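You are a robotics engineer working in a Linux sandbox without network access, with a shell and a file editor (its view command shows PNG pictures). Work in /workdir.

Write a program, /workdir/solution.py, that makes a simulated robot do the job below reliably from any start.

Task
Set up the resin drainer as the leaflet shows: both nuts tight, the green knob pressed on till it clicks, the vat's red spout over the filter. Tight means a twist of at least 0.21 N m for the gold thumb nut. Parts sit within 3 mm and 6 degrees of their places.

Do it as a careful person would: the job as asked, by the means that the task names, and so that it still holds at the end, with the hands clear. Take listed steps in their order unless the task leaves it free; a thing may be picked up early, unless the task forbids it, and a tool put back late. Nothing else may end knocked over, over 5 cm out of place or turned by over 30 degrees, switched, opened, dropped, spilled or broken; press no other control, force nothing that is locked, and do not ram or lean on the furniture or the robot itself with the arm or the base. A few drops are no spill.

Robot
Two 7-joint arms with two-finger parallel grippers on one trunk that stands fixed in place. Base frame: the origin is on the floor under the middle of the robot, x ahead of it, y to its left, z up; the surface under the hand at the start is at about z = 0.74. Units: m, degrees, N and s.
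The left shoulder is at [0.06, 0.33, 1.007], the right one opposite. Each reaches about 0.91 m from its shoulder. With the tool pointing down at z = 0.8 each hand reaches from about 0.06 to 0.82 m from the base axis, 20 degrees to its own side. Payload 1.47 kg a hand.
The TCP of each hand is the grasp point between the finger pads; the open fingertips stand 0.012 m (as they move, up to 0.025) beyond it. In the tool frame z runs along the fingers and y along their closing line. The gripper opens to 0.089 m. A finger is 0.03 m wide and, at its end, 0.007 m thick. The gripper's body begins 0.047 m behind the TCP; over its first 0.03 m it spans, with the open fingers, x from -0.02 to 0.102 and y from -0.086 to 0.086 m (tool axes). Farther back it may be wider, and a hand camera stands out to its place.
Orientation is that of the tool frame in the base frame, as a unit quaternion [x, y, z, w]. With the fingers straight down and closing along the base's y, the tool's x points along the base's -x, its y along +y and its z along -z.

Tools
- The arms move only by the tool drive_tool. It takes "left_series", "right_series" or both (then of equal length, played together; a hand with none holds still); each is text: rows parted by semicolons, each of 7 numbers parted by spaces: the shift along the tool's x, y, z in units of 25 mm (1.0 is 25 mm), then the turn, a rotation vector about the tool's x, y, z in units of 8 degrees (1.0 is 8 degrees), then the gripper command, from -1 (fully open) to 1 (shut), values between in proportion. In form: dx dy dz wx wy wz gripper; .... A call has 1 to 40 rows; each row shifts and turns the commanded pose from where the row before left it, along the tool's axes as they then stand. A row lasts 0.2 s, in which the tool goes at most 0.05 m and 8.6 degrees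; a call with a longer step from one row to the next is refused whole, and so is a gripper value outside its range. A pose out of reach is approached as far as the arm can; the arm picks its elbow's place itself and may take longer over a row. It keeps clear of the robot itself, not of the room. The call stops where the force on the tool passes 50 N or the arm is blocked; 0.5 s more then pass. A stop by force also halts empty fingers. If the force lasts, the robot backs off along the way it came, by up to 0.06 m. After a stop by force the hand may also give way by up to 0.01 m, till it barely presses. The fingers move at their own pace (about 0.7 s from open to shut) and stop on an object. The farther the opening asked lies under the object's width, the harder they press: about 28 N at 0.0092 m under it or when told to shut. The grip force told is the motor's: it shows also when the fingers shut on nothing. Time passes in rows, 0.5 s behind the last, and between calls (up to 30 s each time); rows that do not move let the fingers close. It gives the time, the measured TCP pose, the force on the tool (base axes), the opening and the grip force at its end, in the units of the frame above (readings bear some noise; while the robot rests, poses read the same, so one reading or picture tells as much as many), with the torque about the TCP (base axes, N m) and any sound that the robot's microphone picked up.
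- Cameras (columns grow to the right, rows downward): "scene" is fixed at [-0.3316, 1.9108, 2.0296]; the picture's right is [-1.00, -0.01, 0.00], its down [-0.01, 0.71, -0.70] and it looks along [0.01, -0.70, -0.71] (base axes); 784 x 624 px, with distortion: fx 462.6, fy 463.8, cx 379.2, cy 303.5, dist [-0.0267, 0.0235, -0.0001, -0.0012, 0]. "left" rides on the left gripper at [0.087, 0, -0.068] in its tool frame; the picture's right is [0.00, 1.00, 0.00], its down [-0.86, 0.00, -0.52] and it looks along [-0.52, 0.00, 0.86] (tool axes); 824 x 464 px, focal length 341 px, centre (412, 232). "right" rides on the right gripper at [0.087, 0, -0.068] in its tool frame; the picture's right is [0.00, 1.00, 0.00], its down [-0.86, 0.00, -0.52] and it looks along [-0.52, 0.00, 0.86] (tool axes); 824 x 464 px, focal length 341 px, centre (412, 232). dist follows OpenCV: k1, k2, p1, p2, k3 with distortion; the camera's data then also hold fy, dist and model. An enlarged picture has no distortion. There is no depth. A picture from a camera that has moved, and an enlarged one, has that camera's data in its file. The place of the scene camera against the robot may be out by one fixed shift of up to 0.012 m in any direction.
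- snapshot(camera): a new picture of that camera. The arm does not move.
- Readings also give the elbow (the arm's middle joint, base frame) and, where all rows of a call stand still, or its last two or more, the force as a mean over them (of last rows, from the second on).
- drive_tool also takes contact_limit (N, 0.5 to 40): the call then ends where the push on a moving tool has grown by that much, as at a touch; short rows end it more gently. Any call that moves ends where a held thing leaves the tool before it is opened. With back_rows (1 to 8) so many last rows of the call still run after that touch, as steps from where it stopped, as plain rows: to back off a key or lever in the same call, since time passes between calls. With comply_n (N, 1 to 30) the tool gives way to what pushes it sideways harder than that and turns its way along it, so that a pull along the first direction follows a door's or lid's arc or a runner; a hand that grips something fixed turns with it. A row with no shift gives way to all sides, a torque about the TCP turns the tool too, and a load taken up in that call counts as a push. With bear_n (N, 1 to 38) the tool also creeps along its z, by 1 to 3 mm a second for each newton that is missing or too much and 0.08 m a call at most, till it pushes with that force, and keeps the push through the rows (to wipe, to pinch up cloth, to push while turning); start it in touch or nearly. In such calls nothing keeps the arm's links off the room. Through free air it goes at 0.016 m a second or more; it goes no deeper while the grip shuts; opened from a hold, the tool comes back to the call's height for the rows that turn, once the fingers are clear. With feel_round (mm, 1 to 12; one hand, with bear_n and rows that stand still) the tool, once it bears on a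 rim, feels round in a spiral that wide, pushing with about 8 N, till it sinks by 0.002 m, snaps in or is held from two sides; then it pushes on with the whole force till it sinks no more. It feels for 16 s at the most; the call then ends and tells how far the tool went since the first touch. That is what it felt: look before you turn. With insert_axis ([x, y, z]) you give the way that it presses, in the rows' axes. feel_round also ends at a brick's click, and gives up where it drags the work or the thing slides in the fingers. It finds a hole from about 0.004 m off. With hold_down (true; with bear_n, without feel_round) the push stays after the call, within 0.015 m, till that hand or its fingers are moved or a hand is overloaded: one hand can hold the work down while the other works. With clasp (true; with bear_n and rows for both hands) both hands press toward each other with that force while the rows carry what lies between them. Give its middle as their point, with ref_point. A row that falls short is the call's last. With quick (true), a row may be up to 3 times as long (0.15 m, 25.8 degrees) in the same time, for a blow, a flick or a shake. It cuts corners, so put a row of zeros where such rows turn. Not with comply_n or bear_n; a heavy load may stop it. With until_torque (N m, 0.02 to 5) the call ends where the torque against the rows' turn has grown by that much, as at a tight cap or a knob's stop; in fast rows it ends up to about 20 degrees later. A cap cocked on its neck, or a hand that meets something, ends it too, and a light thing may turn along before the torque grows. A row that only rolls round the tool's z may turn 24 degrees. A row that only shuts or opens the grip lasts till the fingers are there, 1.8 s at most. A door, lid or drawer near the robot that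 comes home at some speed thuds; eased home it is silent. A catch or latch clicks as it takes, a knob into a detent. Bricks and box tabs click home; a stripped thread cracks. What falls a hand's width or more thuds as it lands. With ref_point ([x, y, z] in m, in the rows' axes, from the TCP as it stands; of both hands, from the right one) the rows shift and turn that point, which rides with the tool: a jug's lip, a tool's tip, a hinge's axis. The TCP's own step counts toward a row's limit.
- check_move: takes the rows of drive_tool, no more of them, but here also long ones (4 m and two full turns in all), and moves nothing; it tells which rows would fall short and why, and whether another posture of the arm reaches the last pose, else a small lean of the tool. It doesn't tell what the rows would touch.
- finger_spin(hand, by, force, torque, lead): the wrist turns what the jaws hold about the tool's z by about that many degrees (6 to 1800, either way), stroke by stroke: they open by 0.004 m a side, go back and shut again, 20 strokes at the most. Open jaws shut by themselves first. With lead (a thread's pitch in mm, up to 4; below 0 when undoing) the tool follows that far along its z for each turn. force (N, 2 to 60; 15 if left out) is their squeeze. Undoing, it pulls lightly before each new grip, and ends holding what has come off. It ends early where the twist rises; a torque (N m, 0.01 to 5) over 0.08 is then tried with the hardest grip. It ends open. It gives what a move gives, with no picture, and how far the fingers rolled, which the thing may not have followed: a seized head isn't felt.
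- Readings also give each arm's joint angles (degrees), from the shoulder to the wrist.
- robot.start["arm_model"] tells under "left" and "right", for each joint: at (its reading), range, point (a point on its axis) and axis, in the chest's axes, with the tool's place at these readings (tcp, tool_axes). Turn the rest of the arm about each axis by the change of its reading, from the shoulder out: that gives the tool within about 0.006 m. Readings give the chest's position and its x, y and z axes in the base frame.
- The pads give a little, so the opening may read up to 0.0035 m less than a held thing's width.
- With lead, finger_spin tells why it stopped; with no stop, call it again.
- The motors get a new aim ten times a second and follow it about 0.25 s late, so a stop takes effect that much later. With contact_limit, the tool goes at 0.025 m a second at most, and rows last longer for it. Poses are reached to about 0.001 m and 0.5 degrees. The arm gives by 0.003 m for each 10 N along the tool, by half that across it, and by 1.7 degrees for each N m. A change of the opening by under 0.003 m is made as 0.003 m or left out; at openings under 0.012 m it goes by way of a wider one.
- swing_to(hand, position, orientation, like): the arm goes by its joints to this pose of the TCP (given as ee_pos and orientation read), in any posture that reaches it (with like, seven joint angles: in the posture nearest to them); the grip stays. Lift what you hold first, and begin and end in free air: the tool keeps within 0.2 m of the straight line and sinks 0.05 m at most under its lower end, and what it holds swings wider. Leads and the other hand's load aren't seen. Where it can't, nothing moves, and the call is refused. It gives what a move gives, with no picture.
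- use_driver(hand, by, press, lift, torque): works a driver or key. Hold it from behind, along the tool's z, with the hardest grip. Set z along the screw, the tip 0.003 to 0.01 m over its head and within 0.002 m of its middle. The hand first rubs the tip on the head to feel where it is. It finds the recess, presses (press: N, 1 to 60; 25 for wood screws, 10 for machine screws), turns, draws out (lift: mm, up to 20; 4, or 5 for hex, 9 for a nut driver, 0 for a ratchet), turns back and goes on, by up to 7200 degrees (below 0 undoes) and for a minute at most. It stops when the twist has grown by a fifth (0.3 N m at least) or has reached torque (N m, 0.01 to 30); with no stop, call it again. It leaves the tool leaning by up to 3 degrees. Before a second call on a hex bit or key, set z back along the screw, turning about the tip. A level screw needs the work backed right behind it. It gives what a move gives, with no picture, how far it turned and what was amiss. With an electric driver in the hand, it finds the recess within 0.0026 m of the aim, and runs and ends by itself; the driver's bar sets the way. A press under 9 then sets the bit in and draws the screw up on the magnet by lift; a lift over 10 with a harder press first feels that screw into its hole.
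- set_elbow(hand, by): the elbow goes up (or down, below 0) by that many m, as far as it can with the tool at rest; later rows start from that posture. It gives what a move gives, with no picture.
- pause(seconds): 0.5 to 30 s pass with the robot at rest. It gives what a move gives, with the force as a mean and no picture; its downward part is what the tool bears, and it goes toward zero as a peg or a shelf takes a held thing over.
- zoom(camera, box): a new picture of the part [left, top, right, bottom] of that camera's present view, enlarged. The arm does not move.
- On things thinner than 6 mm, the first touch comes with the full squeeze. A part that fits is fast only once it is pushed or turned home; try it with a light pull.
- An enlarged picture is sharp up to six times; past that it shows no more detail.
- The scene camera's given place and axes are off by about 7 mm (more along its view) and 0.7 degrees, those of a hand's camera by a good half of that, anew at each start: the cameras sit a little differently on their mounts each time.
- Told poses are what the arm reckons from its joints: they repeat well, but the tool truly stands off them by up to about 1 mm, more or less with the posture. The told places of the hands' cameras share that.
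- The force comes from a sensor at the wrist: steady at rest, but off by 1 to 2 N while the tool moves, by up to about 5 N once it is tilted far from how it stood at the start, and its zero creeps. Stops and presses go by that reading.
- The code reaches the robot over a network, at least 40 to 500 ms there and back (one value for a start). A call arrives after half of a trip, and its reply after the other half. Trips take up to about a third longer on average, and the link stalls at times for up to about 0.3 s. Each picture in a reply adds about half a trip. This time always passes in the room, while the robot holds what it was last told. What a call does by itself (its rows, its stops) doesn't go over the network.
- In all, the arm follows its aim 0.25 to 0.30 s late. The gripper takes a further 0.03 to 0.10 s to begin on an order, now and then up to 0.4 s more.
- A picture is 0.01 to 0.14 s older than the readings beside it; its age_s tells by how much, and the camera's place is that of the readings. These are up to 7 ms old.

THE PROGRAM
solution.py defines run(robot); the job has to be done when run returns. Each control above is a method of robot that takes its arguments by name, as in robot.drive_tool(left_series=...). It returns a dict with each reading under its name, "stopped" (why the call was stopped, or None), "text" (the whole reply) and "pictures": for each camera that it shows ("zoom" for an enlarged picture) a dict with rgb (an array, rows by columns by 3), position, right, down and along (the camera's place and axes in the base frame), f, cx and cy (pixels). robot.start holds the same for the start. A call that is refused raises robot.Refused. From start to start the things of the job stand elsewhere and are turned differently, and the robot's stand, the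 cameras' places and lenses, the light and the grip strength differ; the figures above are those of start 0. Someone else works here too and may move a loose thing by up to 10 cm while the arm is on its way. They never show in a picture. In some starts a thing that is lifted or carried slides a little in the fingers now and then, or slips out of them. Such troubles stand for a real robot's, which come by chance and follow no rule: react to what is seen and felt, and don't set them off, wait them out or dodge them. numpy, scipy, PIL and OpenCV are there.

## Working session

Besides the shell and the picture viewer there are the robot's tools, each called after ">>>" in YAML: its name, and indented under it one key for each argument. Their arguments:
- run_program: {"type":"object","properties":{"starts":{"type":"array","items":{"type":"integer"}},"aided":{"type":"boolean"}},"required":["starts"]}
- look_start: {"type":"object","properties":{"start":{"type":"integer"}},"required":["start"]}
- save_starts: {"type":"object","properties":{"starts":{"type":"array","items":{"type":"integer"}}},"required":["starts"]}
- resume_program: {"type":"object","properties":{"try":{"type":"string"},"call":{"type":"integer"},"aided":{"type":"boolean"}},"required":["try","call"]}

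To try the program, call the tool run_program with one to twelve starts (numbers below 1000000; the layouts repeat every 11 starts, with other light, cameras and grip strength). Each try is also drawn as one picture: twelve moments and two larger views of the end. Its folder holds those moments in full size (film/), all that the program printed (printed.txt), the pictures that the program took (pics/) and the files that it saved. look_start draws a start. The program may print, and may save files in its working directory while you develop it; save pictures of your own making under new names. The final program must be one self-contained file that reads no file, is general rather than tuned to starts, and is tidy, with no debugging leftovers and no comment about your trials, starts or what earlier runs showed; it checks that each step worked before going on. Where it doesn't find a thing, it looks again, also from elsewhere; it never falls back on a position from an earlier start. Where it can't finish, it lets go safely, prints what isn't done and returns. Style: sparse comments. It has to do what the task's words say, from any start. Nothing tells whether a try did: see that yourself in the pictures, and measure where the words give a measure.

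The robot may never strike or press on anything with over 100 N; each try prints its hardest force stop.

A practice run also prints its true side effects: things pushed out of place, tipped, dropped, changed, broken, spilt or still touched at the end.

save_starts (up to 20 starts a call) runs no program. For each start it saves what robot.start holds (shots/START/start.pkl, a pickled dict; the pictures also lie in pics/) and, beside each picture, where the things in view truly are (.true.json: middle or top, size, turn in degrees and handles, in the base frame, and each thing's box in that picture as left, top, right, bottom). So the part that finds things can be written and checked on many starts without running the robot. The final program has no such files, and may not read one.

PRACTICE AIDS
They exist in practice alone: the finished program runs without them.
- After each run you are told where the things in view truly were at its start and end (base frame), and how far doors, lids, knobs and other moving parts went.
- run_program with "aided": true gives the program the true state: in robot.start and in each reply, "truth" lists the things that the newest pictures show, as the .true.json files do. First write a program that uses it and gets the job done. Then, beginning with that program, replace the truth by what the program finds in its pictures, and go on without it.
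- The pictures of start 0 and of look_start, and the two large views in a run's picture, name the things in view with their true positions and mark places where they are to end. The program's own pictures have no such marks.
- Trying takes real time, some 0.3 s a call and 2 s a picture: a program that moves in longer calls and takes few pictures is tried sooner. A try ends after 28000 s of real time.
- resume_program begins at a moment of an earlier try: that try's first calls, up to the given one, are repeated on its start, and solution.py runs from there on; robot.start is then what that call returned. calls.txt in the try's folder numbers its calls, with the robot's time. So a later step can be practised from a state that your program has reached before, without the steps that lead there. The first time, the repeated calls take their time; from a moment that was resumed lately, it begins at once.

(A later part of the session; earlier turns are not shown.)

```bash
cd /workdir && ls -la . src dev && wc -l src/*.py dev/*.py && cat src/a_math.py src/b_kin.py
```

```text
.:
total 80
drwxr-xr-x  8 agent agent  4096 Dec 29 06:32 .
drwxr-xr-x 22 root  root   4096 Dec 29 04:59 ..
-rw-r--r--  1 agent agent    29 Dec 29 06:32 .gitignore
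drwxr-xr-x  2 agent agent  4096 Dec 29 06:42 dev
drwxr-xr-x  2 agent agent  4096 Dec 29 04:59 pics
drwxr-xr-x 22 agent agent  4096 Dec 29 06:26 runs
drwxr-xr-x 22 agent agent  4096 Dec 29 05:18 shots
-rw-r--r--  1 agent agent 42473 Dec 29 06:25 solution.py
drwxr-xr-x  2 agent agent  4096 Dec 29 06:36 src
drwxr-xr-x  3 agent agent  4096 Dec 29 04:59 start0

dev:
total 80
drwxr-xr-x 2 agent agent 4096 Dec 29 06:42 .
drwxr-xr-x 8 agent agent 4096 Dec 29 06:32 ..
-rw-r--r-- 1 agent agent 7641 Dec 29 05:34 S.pkl
-rw-r--r-- 1 agent agent  227 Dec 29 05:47 build.py
-rw-r--r-- 1 agent agent 4896 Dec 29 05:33 bundle.py
-rw-r--r-- 1 agent agent 5074 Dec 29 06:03 exp0.py
-rw-r--r-- 1 agent agent 1723 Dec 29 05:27 kin0.py
-rw-r--r-- 1 agent agent 1340 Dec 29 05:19 lib0.py
-rw-r--r-- 1 agent agent 2641 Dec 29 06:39 load.py
-rw-r--r-- 1 agent agent  693 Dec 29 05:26 mont.py
-rw-r--r-- 1 agent agent 1258 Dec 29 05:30 rect.py
-rw-r--r-- 1 agent agent 2544 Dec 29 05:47 s0.py
-rw-r--r-- 1 agent agent 4696 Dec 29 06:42 shapefit.py
-rw-r--r-- 1 agent agent 3473 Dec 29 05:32 shapes_p.py
-rw-r--r-- 1 agent agent  806 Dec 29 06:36 t_survey.py
-rw-r--r-- 1 agent agent 1185 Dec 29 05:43 truth.py

src:
total 92
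drwxr-xr-x 2 agent agent  4096 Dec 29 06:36 .
drwxr-xr-x 8 agent agent  4096 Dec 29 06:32 ..
-rw-r--r-- 1 agent agent  2213 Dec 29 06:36 a_math.py
-rw-r--r-- 1 agent agent  4970 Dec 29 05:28 b_kin.py
-rw-r--r-- 1 agent agent  4772 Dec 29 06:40 c_shape.py
-rw-r--r-- 1 agent agent  8372 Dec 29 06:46 d_parts.py
-rw-r--r-- 1 agent agent 10270 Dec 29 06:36 e_view.py
-rw-r--r-- 1 agent agent  3512 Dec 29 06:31 f_clear.py
-rw-r--r-- 1 agent agent  9328 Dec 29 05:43 g_plan.py
-rw-r--r-- 1 agent agent  3858 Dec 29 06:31 h_rig.py
-rw-r--r-- 1 agent agent  9509 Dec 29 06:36 i_fit.py
-rw-r--r-- 1 agent agent  6083 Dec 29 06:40 j_world.py
  105 src/a_math.py
   87 src/b_kin.py
  105 src/c_shape.py
  152 src/d_parts.py
  199 src/e_view.py
   71 src/f_clear.py
  175 src/g_plan.py
   83 src/h_rig.py
  175 src/i_fit.py
  110 src/j_world.py
    4 dev/build.py
   67 dev/bundle.py
   66 dev/exp0.py
   28 dev/kin0.py
   29 dev/lib0.py
   42 dev/load.py
   17 dev/mont.py
   19 dev/rect.py
    2 dev/s0.py
   53 dev/shapefit.py
   44 dev/shapes_p.py
   11 dev/t_survey.py
   23 dev/truth.py
 1667 total
import copy

import cv2
import numpy as np
from scipy.sparse.csgraph import dijkstra
from scipy.spatial.transform import Rotation

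HANDS = ("left", "right")
X, Y, Z = np.eye(3)
BENCH = 0.74
WIDEST = 0.0888


class Trouble(Exception):
    """A step went wrong; the caller looks again and retries."""


def other(hand):
    return HANDS[hand == "left"]


# ---------------------------------------------------------------- frames

def spin(i, j, degrees):
    a = np.radians(np.asarray(degrees, float))
    m = np.zeros(a.shape + (4, 4))
    m[...] = np.eye(4)
    m[..., i, i] = m[..., j, j] = np.cos(a)
    m[..., j, i] = np.sin(a)
    m[..., i, j] = -np.sin(a)
    return m


def rot_x(degrees):
    return spin(1, 2, degrees)


def rot_y(degrees):
    return spin(2, 0, degrees)


def rot_z(degrees):
    return spin(0, 1, degrees)


def shift(x=0.0, y=0.0, z=0.0):
    x, y, z = np.broadcast_arrays(x, y, z)
    m = np.zeros(x.shape + (4, 4))
    m[...] = np.eye(4)
    m[..., 0, 3], m[..., 1, 3], m[..., 2, 3] = x, y, z
    return m


def frame(position, axes):
    m = np.eye(4)
    m[:3, :3], m[:3, 3] = axes, position
    return m


def twist(v):
    return frame(v[:3], Rotation.from_rotvec(v[3:]).as_matrix())


def inverse(m):
    return np.linalg.inv(m)


def apply(m, points):
    return points @ np.swapaxes(m[..., :3, :3], -1, -2) + m[..., None, :3, 3]


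def unit(v):
    return v / np.maximum(np.linalg.norm(v, axis=-1, keepdims=True), 1e-12)


def wrap(degrees, period=360.0):
    return (degrees + period / 2) % period - period / 2


def heading(m):
    return np.degrees(np.arctan2(m[1, 0], m[0, 0]))


def lean(m):
    return np.degrees(np.arccos(np.clip(m[2, 2], -1, 1)))


def turn_between(a, b):
    return Rotation.from_matrix(a[:3, :3].T @ b[:3, :3]).as_rotvec()


def apart(a, b):
    return np.linalg.norm(a[:3, 3] - b[:3, 3])


def blend(a, b, s):
    turned = a[:3, :3] @ Rotation.from_rotvec(turn_between(a, b) * s).as_matrix()
    return frame(a[:3, 3] * (1 - s) + b[:3, 3] * s, turned)


def hand_down(yaw=0.0, pitch=0.0):
    """Tool pointing down, its camera facing toward yaw; pitch lifts the fingers that way."""
    return rot_z(yaw) @ rot_y(180.0 - np.asarray(pitch, float))


# ---------------------------------------------------------------- arm kinematics

class Chain:
    """A Z-Y-Z shoulder, an offset elbow and an offset wrist, measured from the arm model."""

    def __init__(self, model, chest):
        move, points, axes = chest, [], []
        for point, axis, at in zip(model["point"], model["axis"], model["at"]):
            point, axis = np.array(point), unit(np.array(axis))
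            points.append(apply(move, point[None])[0])
            axes.append(move[:3, :3] @ axis)
            turn = Rotation.from_rotvec(-np.radians(at) * axis).as_matrix()
            move = move @ frame(point - turn @ point, turn)
        tcp = apply(move, np.array([model["tcp"]]))[0]
        flat = np.array([1.0, 0.0, 1.0])
        self.shoulder = points[0]
        self.upper = (points[3] - points[0]) * flat
        self.fore = (points[5] - points[3]) * flat
        self.hand = (tcp - points[5]) * flat
        self.sign = np.sign(np.sum(axes, axis=1))
        self.low, self.high = np.array(model["range"]).T

    def links(self, q):
        """Frames of upper arm, forearm, wrist and tool."""
        q = np.moveaxis(np.asarray(q, float) * self.sign, -1, 0)
        upper = shift(*self.shoulder) @ rot_z(q[0]) @ rot_y(q[1]) @ rot_z(q[2])
        fore = upper @ shift(*self.upper) @ rot_y(q[3])
        wrist = fore @ shift(*self.fore) @ rot_z(q[4]) @ rot_y(q[5])
        return upper, fore, wrist, wrist @ shift(*self.hand) @ rot_z(q[6] + 180.0)

    def tool(self, q):
        return self.links(q)[3]

    def room(self, q):
        return np.minimum(q - self.low, self.high - q).min(axis=-1)

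    def solve(self, poses, step=6.0, margin=8.0):
        """All postures for the poses, by a sweep of the last joint: (pose index, joints)."""
        rolls = np.arange(self.low[6] + margin, self.high[6] - margin, step)
        index, roll = (a.ravel() for a in np.meshgrid(np.arange(len(poses)), rolls, indexing="ij"))
        wrist = (poses[index] @ rot_z(-roll - 180.0) @ shift(*-self.hand))[:, :3]
        line = wrist[:, :, 3] - self.shoulder
        a, b = np.linalg.norm(self.upper), np.linalg.norm(self.fore)
        bend = ((line ** 2).sum(1) - a * a - b * b) / (2 * a * b)
        index, roll, wrist, line, bend = (v[np.abs(bend) < 0.998] for v in (index, roll, wrist, line, bend))
        elbow = np.degrees(np.arccos(bend) + np.arctan2(self.upper[0], self.upper[2])
                           - np.arctan2(self.fore[0], self.fore[2]))
        bent = rot_y(elbow)[:, :3, :3]
        v, n, hinge = unit(self.upper + bent @ self.fore), unit(line), wrist[:, :, 1]
        w = np.cross(Y, v)
        along = (n * hinge).sum(1)
        e1 = unit(hinge - n * along[:, None])
        cos = -(bent[:, :, 2] * v).sum(1) * along / ((bent[:, :, 2] * w).sum(1) * (e1 * hinge).sum(1) + 1e-12)
        found = []
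        for side in (1, -1):
            m = e1 * cos[:, None] + side * np.cross(n, e1) * np.sqrt(np.maximum(1 - cos ** 2, 0))[:, None]
            upper = np.stack([n, m, np.cross(n, m)], 2) @ np.stack([v, w, np.cross(v, w)], 1)
            rest = np.swapaxes(upper @ bent, 1, 2) @ wrist[:, :, :3]
            for s in (1, -1):
                q = np.stack([np.arctan2(s * upper[:, 1, 2], s * upper[:, 0, 2]),
                              s * np.arccos(np.clip(upper[:, 2, 2], -1, 1)),
                              np.arctan2(s * upper[:, 2, 1], -s * upper[:, 2, 0]), np.radians(elbow),
                              np.arctan2(-rest[:, 0, 1], rest[:, 1, 1]),
                              np.arctan2(-rest[:, 2, 0], rest[:, 2, 2]), np.radians(roll)], 1)
                q = np.degrees(q) * self.sign
                good = (np.abs(cos) <= 1) & (self.room(q) >= margin)
                found.append((index[good], q[good]))
        return np.concatenate([f[0] for f in found]), np.concatenate([f[1] for f in found])

    def follow(self, q, poses, rounds=4):
        """Least joint motion to nearby poses, as the arm does it: (joints, what is left in m)."""
        q = np.array(q, float)
        for k in range(rounds + 1):
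            upper, fore, wrist, tool = self.links(q)
            error = np.concatenate([poses[:, :3, 3] - tool[:, :3, 3], 0.5 * np.cross(
                tool[:, :3, :3], poses[:, :3, :3], axis=1).sum(2)], 1)
            if k == rounds:
                return q, np.linalg.norm(error * [1, 1, 1, 0.2, 0.2, 0.2], axis=1)
            second = rot_z(q[:, 0] * self.sign[0])
            axes = np.stack([m[:, :3, i] for m, i in (
                (second, 2), (second, 1), (upper, 2), (fore, 1), (fore, 2), (wrist, 1), (wrist, 2))], 1)
            points = np.stack([m[:, :3, 3] for m in (upper, upper, upper, fore, wrist, wrist, tool)], 1)
            jt = np.concatenate([np.cross(axes, tool[:, None, :3, 3] - points), axes], 2)
            step = jt @ np.linalg.solve(np.swapaxes(jt, 1, 2) @ jt + 2e-5 * np.eye(6), error[..., None])
            q += np.degrees(np.clip(step[..., 0], -0.3, 0.3)) * self.sign
```

```bash
cd /workdir && cat src/c_shape.py src/d_parts.py
```

```text
# ---------------------------------------------------------------- shapes (built in mm, kept in m)

def loop(outline, z):
    outline = np.asarray(outline, float)
    return np.column_stack([outline, np.full(len(outline), z)])


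def oblong(dx, dy):
    return np.array([[1, 1], [-1, 1], [-1, -1], [1, -1]]) * [dx / 2, dy / 2]


def lathe(*profile, at=(0, 0), sides=36):
    """Surface through (radius, z) points, listed outward and upward from the underside."""
    a = np.arange(sides) * 2 * np.pi / sides
    return np.array([loop(r * np.column_stack([np.cos(a), np.sin(a)]) + at, z) for r, z in profile])


def stack(*profile, at=(0, 0)):
    """The same through (dx, dy, z) rectangles."""
    return np.array([loop(oblong(dx, dy) + at, z) for dx, dy, z in profile])


def bar(*profile):
    """The same through (dx, dy, corner radius, z) rounded rectangles."""
    a = np.radians(np.arange(4)[:, None] * 90 + np.linspace(0, 90, 4))
    arcs = np.stack([np.cos(a), np.sin(a)], -1)
    return np.array([loop((oblong(dx - 2 * r, dy - 2 * r)[:, None] + r * arcs).reshape(-1, 2), z)
                     for dx, dy, r, z in profile])


def prism(outline, low, high):
    middle = np.zeros_like(outline, float) + np.mean(outline, axis=0)
    return np.array([loop(middle, low), loop(outline, low), loop(outline, high), loop(middle, high)])


def brick(dx, dy, low, high, at=(0, 0)):
    return prism(oblong(dx, dy) + at, low, high)


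def slab(outline_yz, x, thickness):
    return np.roll(prism(np.array(outline_yz, float), x - thickness / 2, x + thickness / 2), 1, axis=2)


class Mesh:
    """Triangles to hide things with, and the edges that may show in a picture."""

    def __init__(self, *pieces):
        triangles, edges, sides = [], [], []
        for a in pieces:
            a = a / 1000.0
            b = np.roll(a, -1, axis=1)
            normal = unit(np.cross(b[1:] - a[:-1], a[1:] - b[:-1]))
            triangles += [np.stack([a[:-1], b[:-1], b[1:]], 2), np.stack([a[:-1], b[1:], a[1:]], 2)]
            edges += [np.stack([a[1:-1], b[1:-1]], 2), np.stack([a[:-1], a[1:]], 2)]
            sides += [np.stack([normal[:-1], normal[1:]], 2), np.stack([np.roll(normal, 1, axis=1), normal], 2)]
        triangles, self.edges, self.sides = (np.concatenate([v.reshape(-1, *v.shape[2:]) for v in group])
                                             for group in (triangles, edges, sides))
        normals = np.cross(triangles[:, 1] - triangles[:, 0], triangles[:, 2] - triangles[:, 0])
        areas = np.linalg.norm(normals, axis=1)
        self.triangles, self.normals, self.areas = triangles[areas > 1e-9], unit(normals[areas > 1e-9]), areas[areas > 1e-9]
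        self.sharp = (self.sides[:, 0] * self.sides[:, 1]).sum(1) < 0.75
        self.points = np.unique(self.triangles.reshape(-1, 3).round(5), axis=0)
        self.middle = (self.points.min(0) + self.points.max(0)) / 2
        self.radius = np.linalg.norm(self.points - self.middle, axis=1).max()

    def facing(self, eye):
        """Triangles that face the eye and edges that show to it."""
        front = ((eye - self.edges[:, :1]) * self.sides).sum(2) > 0
        shown = (front[:, 0] != front[:, 1]) | (self.sharp & front[:, 0])
        return self.triangles[((eye - self.triangles[:, 0]) * self.normals).sum(1) > 0], np.flatnonzero(shown)

    def scatter(self, count):
        """Points spread evenly over the surface, and their normals."""
        k = np.arange(count) + 0.5
        i = np.searchsorted(np.cumsum(self.areas) / self.areas.sum(), k / count)
        u, v = np.sqrt(k * 0.7548777 % 1)[:, None], (k * 0.5698403 % 1)[:, None]
        t = self.triangles[i]
        return t[:, 0] * (1 - u) + t[:, 1] * u * (1 - v) + t[:, 2] * u * v, self.normals[i]


class Wire(Mesh):
    """Bare lines, for an outline that is always seen from the same place."""

    def __init__(self, *lines):
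        super().__init__(*[np.array([line, line], float) + [[[0, 0, 0]], [[0.1, 0, 0]]] for line in lines])
        self.edges = np.concatenate([np.stack([line[:-1], line[1:]], 1) for line in lines]) / 1000

    def facing(self, eye):
        return self.triangles[:0], np.arange(len(self.edges))


def fingertip(opening):
    """How far the fingertips stand beyond the TCP."""
    return 0.055 * np.sqrt(1 - ((opening - 0.018) / 0.11) ** 2) - 0.030


def finger_mesh(opening, grow=0.0):
    w, tip, pieces = opening * 500, fingertip(opening) * 1000, []
    for s in (1, -1):
        pieces += [brick(30 + 2 * grow, 7 + 2 * grow, tip - 42, tip + grow, (0, s * (w + 3.5))),
                   brick(30 + 2 * grow, 14 + 2 * grow, tip - 42, tip - 10 + grow, (0, s * (w + 7))),
                   brick(30 + 2 * grow, 28 + 2 * grow, tip - 64, tip - 42 + grow, (0, s * (w + 11)))]
    return Mesh(*pieces)


# ---------------------------------------------------------------- the kit

def box(dx, dy, low, high, at=(0, 0), corner=0.0, under=np.eye(4)):
    """A solid to keep clear of: (pose, half sizes and corner radius)."""
    return (under @ shift(at[0] / 1000, at[1] / 1000, (low + high) / 2000),
            np.array([dx / 2, dy / 2, (high - low) / 2, corner]) / 1000)


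def drum(radius, low, high, at=(0, 0)):
    return box(2 * radius, 2 * radius, low, high, at, radius)


def mm(x=0.0, y=0.0, z=0.0):
    return shift(x / 1000, y / 1000, z / 1000)


class Grip:
    """A way to hold a part: the tool's pose in the part's frame once the fingers are shut on it."""

    def __init__(self, width, low, tilt, cost=0.0, at=np.eye(4), beyond=18.0):
        self.width, self.tilt = width / 1000, tilt
        self.cost = cost + abs(tilt) / 30
        sin = np.sin(np.radians(tilt))
        tips = mm(beyond * sin, 0, low + 15 * abs(sin)) @ hand_down(0, tilt)
        self.pose = at @ tips @ shift(0, 0, -fingertip(self.width))


def grips(width, low, tilts, cost=0.0, **place):
    return [Grip(width, low, tilt, cost, **place) for tilt in tilts]


class Part:
    """symmetry: how many turns about z look alike. rests: its poses on the bench, upright first."""

    def __init__(self, colours, mesh, solids, symmetry=1, holds=(), rests=()):
        self.colours, self.mesh, self.solids = colours, mesh, solids
        self.symmetry, self.grips = symmetry, list(holds)
        self.round = symmetry > 4
        self.rests = [np.eye(4)]
        for turn in rests:
            middle = turn[:3, :3] @ mesh.middle
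            self.rests.append(shift(-middle[0], -middle[1], -apply(turn, mesh.points)[:, 2].min()) @ turn)
        self.skin, self.facing = mesh.scatter(160)


def hole(radius, z, at):
    return lathe((radius + 0.5, z), (radius, z), (radius, z - 3), at=at)


def socket(dx, dy, inner_x, inner_y, top, at):
    return stack((0, 0, 14), (dx, dy, 14), (dx, dy, top), (inner_x, inner_y, top), (inner_x, inner_y, 14), at=at)


def ring(outer, inner, top, at):
    return lathe((0, 14), (outer, 14), (outer, top), (inner, top), (inner, 14), at=at)


SLOT, PEG, BOTTLE_RING, SPINDLE_RING = (-118, -40), (-66, -56), (0, -40), (100, -40)
SOCKETS = ((-92, 40), (92, 40))
BLOCK_HOLES = ((-85, 45), (-20, 45))
RAMP = mm(0, -60.0, 9.4) @ rot_x(25)
ROUND = 24
TILTS = (0, 15, -15, 30, -30, 45, -45, -55, 65, -65, -78, 90, -90)
MILD = (0, 15, -15, 30, -30, 45, -45)
ON_SIDE, HEAD_DOWN = rot_y(-90), rot_y(180)

PARTS = {
    "base": Part(("grey", "black"), Mesh(
        brick(280, 160, 0, 14), socket(16, 62, 5.1, 51, 42, SLOT),
        lathe((0, 14), (13, 14), (13, 23), (0, 23), at=PEG), ring(32, 28.5, 26, BOTTLE_RING),
        ring(30, 16.1, 30, SPINDLE_RING), *[socket(32, 32, 20.5, 20.5, 36, at) for at in SOCKETS]),
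        [box(280, 160, 0, 14), box(16, 62, 12, 42, SLOT), drum(13, 12, 23, PEG), drum(32, 12, 26, BOTTLE_RING),
         drum(30, 12, 30, SPINDLE_RING), *[box(32, 32, 12, 36, at) for at in SOCKETS]]),
    "block": Part(("wood",), Mesh(
        brick(250, 150, 0, 34), hole(28, 34, (15, -38)), hole(10.4, 34, (-80, -38)), hole(17, 34, (45, 45))),
        [box(250, 150, 0, 34)]),
    "scraper": Part(("orange",), Mesh(
        stack((0, 0, 0), (4, 49.5, 0), (4, 49.5, 36), (4, 22, 56), (0, 0, 56)),
        bar((0, 0, 0, 56), (9.2, 17.4, 1, 56), (12.2, 20.4, 2.5, 58), (12.2, 20.4, 2.5, 122), (10.7, 18.9, 2, 123.4),
            (8.2, 16.4, 1, 124), (0, 0, 0, 124))),
        [box(4, 50, 0, 54), box(12, 22, 54, 124)], 2,
        grips(12, 84, TILTS, at=rot_z(90)) + grips(22, 84, MILD, 1.5), [rot_y(-92.7)]),
    "cap": Part(("red",), Mesh(lathe((0, 16), (14.2, 16), (14.2, 0), (16.5, 0), (16.5, 18.2), (0, 18.2))),
                [drum(16.5, 0, 18.2)], ROUND, grips(33, 3.5, TILTS), [ON_SIDE, HEAD_DOWN]),
    "spindle": Part(("wood",), Mesh(
        lathe((0, 0), (16, 0), (16, 128), (13.2, 132.4), (6, 132.4), (6, 141.4), (4.8, 143.1), (0, 143.1))),
                    [drum(16, 0, 132), drum(6, 132, 143)], ROUND,
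                    grips(32, 88, TILTS, beyond=12) + grips(32, 58, (65, 90, 115, -65, -90), 1, beyond=12),
                    [ON_SIDE]),
    "bottle": Part(("black", "white"), Mesh(
        lathe((0, 0), (27, 0), (27, 70), (13.5, 80), (13.5, 100), (10.1, 100), (10.1, 60))),
        [drum(27, 0, 72), drum(20, 72, 78), drum(13.5, 78, 100)], ROUND,
        grips(54, 42, TILTS) + grips(27, 82, TILTS, 0.8), [ON_SIDE]),
    "funnel": Part(("blue",), Mesh(lathe(
        (0, 0), (8.8, 0), (8.8, 18), (15, 18), (15, 21.3), (11.5, 21.3), (30, 45.2), (30, 55.2), (27.6, 55.2),
        (27.6, 46), (8, 21))),
        [drum(9, 0, 18), drum(15, 18, 27), drum(21, 27, 34), drum(26, 34, 40), drum(30, 40, 55)], ROUND,
        grips(60, 38, TILTS), [rot_y(-65), HEAD_DOWN]),
    "roll": Part(("white",), Mesh(lathe((17.4, 0), (29, 0), (29, 110), (17.4, 110), (17.4, 0))),
                 [drum(29, 0, 110)], ROUND, grips(58, 72, TILTS) + grips(58, 42, (65, 90, -65, -90), 1), [ON_SIDE]),
    "knob": Part(("lime",), Mesh(
        lathe((0, 11), (6.2, 11), (6.2, 0), (20.6, 0), (20.4, 15.8), (11, 18.2), (0, 19))),
                 [drum(21, 0, 18)], ROUND, grips(42, 3.5, TILTS), [HEAD_DOWN, ON_SIDE]),
    "filter": Part(("pink",), Mesh(lathe(
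        (0, 0), (10, 0), (24, 18), (27, 18), (27, 27), (30.1, 27), (30.1, 38.2), (24.2, 38.2), (24.2, 18.5), (0, 5))),
        [drum(18, 0, 10), drum(27, 10, 27), drum(30, 27, 38)], ROUND, grips(60, 29, TILTS),
        [rot_y(-47), HEAD_DOWN]),
    "post": Part(("wood", "grey", "black"), Mesh(
        brick(19.6, 19.6, 0, 161.8), lathe((0, 161.8), (3.7, 161.8), (3.7, 183), (0, 183), sides=18)),
                 [box(20, 20, 0, 162), drum(4, 162, 184)], 4,
                 grips(20, 126, TILTS, beyond=7) + grips(20, 70, (65, 90, 115, -65, -90), 1, beyond=7), [ON_SIDE]),
    "cradle": Part(("yellow",), Mesh(brick(214, 36, 0, 7.3), *[piece for s in (1, -1) for piece in (
        hole(4.5, 7.3, (s * 92, 0)), brick(5, 27, 7.3, 55, (s * 49.5, 0)),
        slab([(-60, 0), (45, 0), (45, 58.3), (-60, 9.4)], s * 28.5, 13),
        slab([(-74, 0), (-60, 0), (-60, 9.4), (-65.8, 20), (-74, 18.5)], s * 28.5, 13))]),
        [box(214, 36, 0, 7.3)] + [solid for s in (1, -1) for solid in (
            box(5, 27, 0, 55, (s * 49.5, 0)), box(13, 14, 0, 20, (s * 28.5, -67)),
            box(13, 35, 0, 25, (s * 28.5, -42.5)), box(13, 35, 0, 42, (s * 28.5, -7.5)),
            box(13, 35, 0, 58, (s * 28.5, 27.5)))], 1,
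        [grip for yaw in (90, 270) for grip in grips(70, 14, MILD, at=mm(0, 32) @ rot_z(yaw), beyond=0)]
        + [grip for yaw in (0, 180) for grip in grips(36, 2.5, (0,), 1.0, at=rot_z(yaw))]
        + [grip for yaw in (90, 270) for s in (1, -1)
           for grip in grips(13, 22, MILD, 1.5, at=mm(s * 28.5, 30) @ rot_z(yaw), beyond=0)]),
    "nut": Part(("wood", "yellow", "orange"), Mesh(
        lathe((4, 0), (8, 0), (8, 5), (13.9, 5), (13.9, 14.3), (4, 14.3), (4, 0))),
                [drum(14, 0, 14)], ROUND, grips(27.3, 3, TILTS), [ON_SIDE]),
    "vat": Part(("black", "grey"), Mesh(
        stack((0, 0, 0), (92, 140, 0), (92, 140, 27.2), (68, 116, 27.2), (68, 116, 3.3), (0, 0, 3.3)),
        brick(28, 13, 14, 18, (0, -76.5))),
        [box(92, 140, 0, 3.3), box(26, 13, 12, 22, (0, -76.5))]
        + [box(12, 140, 0, 27, (s * 40, 0)) for s in (1, -1)] + [box(92, 12, 0, 27, (0, s * 64)) for s in (1, -1)], 1,
        [grip for yaw in (0, 180) for grip in grips(12, 7, (0, 15, -15), 0.5, at=mm(0, 64) @ rot_z(yaw), beyond=0)]
        + [grip for yaw in (90, 270) for s in (1, -1) for y in (30, 0, -30)
           for grip in grips(12, 7, (0, 25, -25, 45, -45, 55, -55), at=mm(s * 40, y) @ rot_z(yaw), beyond=0)],
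        [HEAD_DOWN]),
    "leaflet": Part(("white",), Mesh(slab([(-100, 2), (-98, 2), (50, 260), (48, 260)], 0, 421)),
                    [box(430, 20, 0, 308, under=mm(0, -97) @ rot_x(-29.5)), box(430, 200, 0, 25),
                     box(430, 130, 0, 140, (0, 35))]),
    "fingers": Part(("black",), Wire(*[np.array(line) * [1, s, 1] for s in (1, -1) for line in (
        [(-14.4, 44.45, -25), (-14.4, 44.45, 10.9), (13, 44.45, 10.9)],
        [(14.25, 47, 11.4), (14.25, 52.4, 11.4), (14.25, 52.4, 0)], [(12.2, 55.2, -4), (12.2, 55.2, -23)])]), []),
}


def kind(name):
    return name.rstrip("12")


def part(name):
    return PARTS[kind(name)]
```

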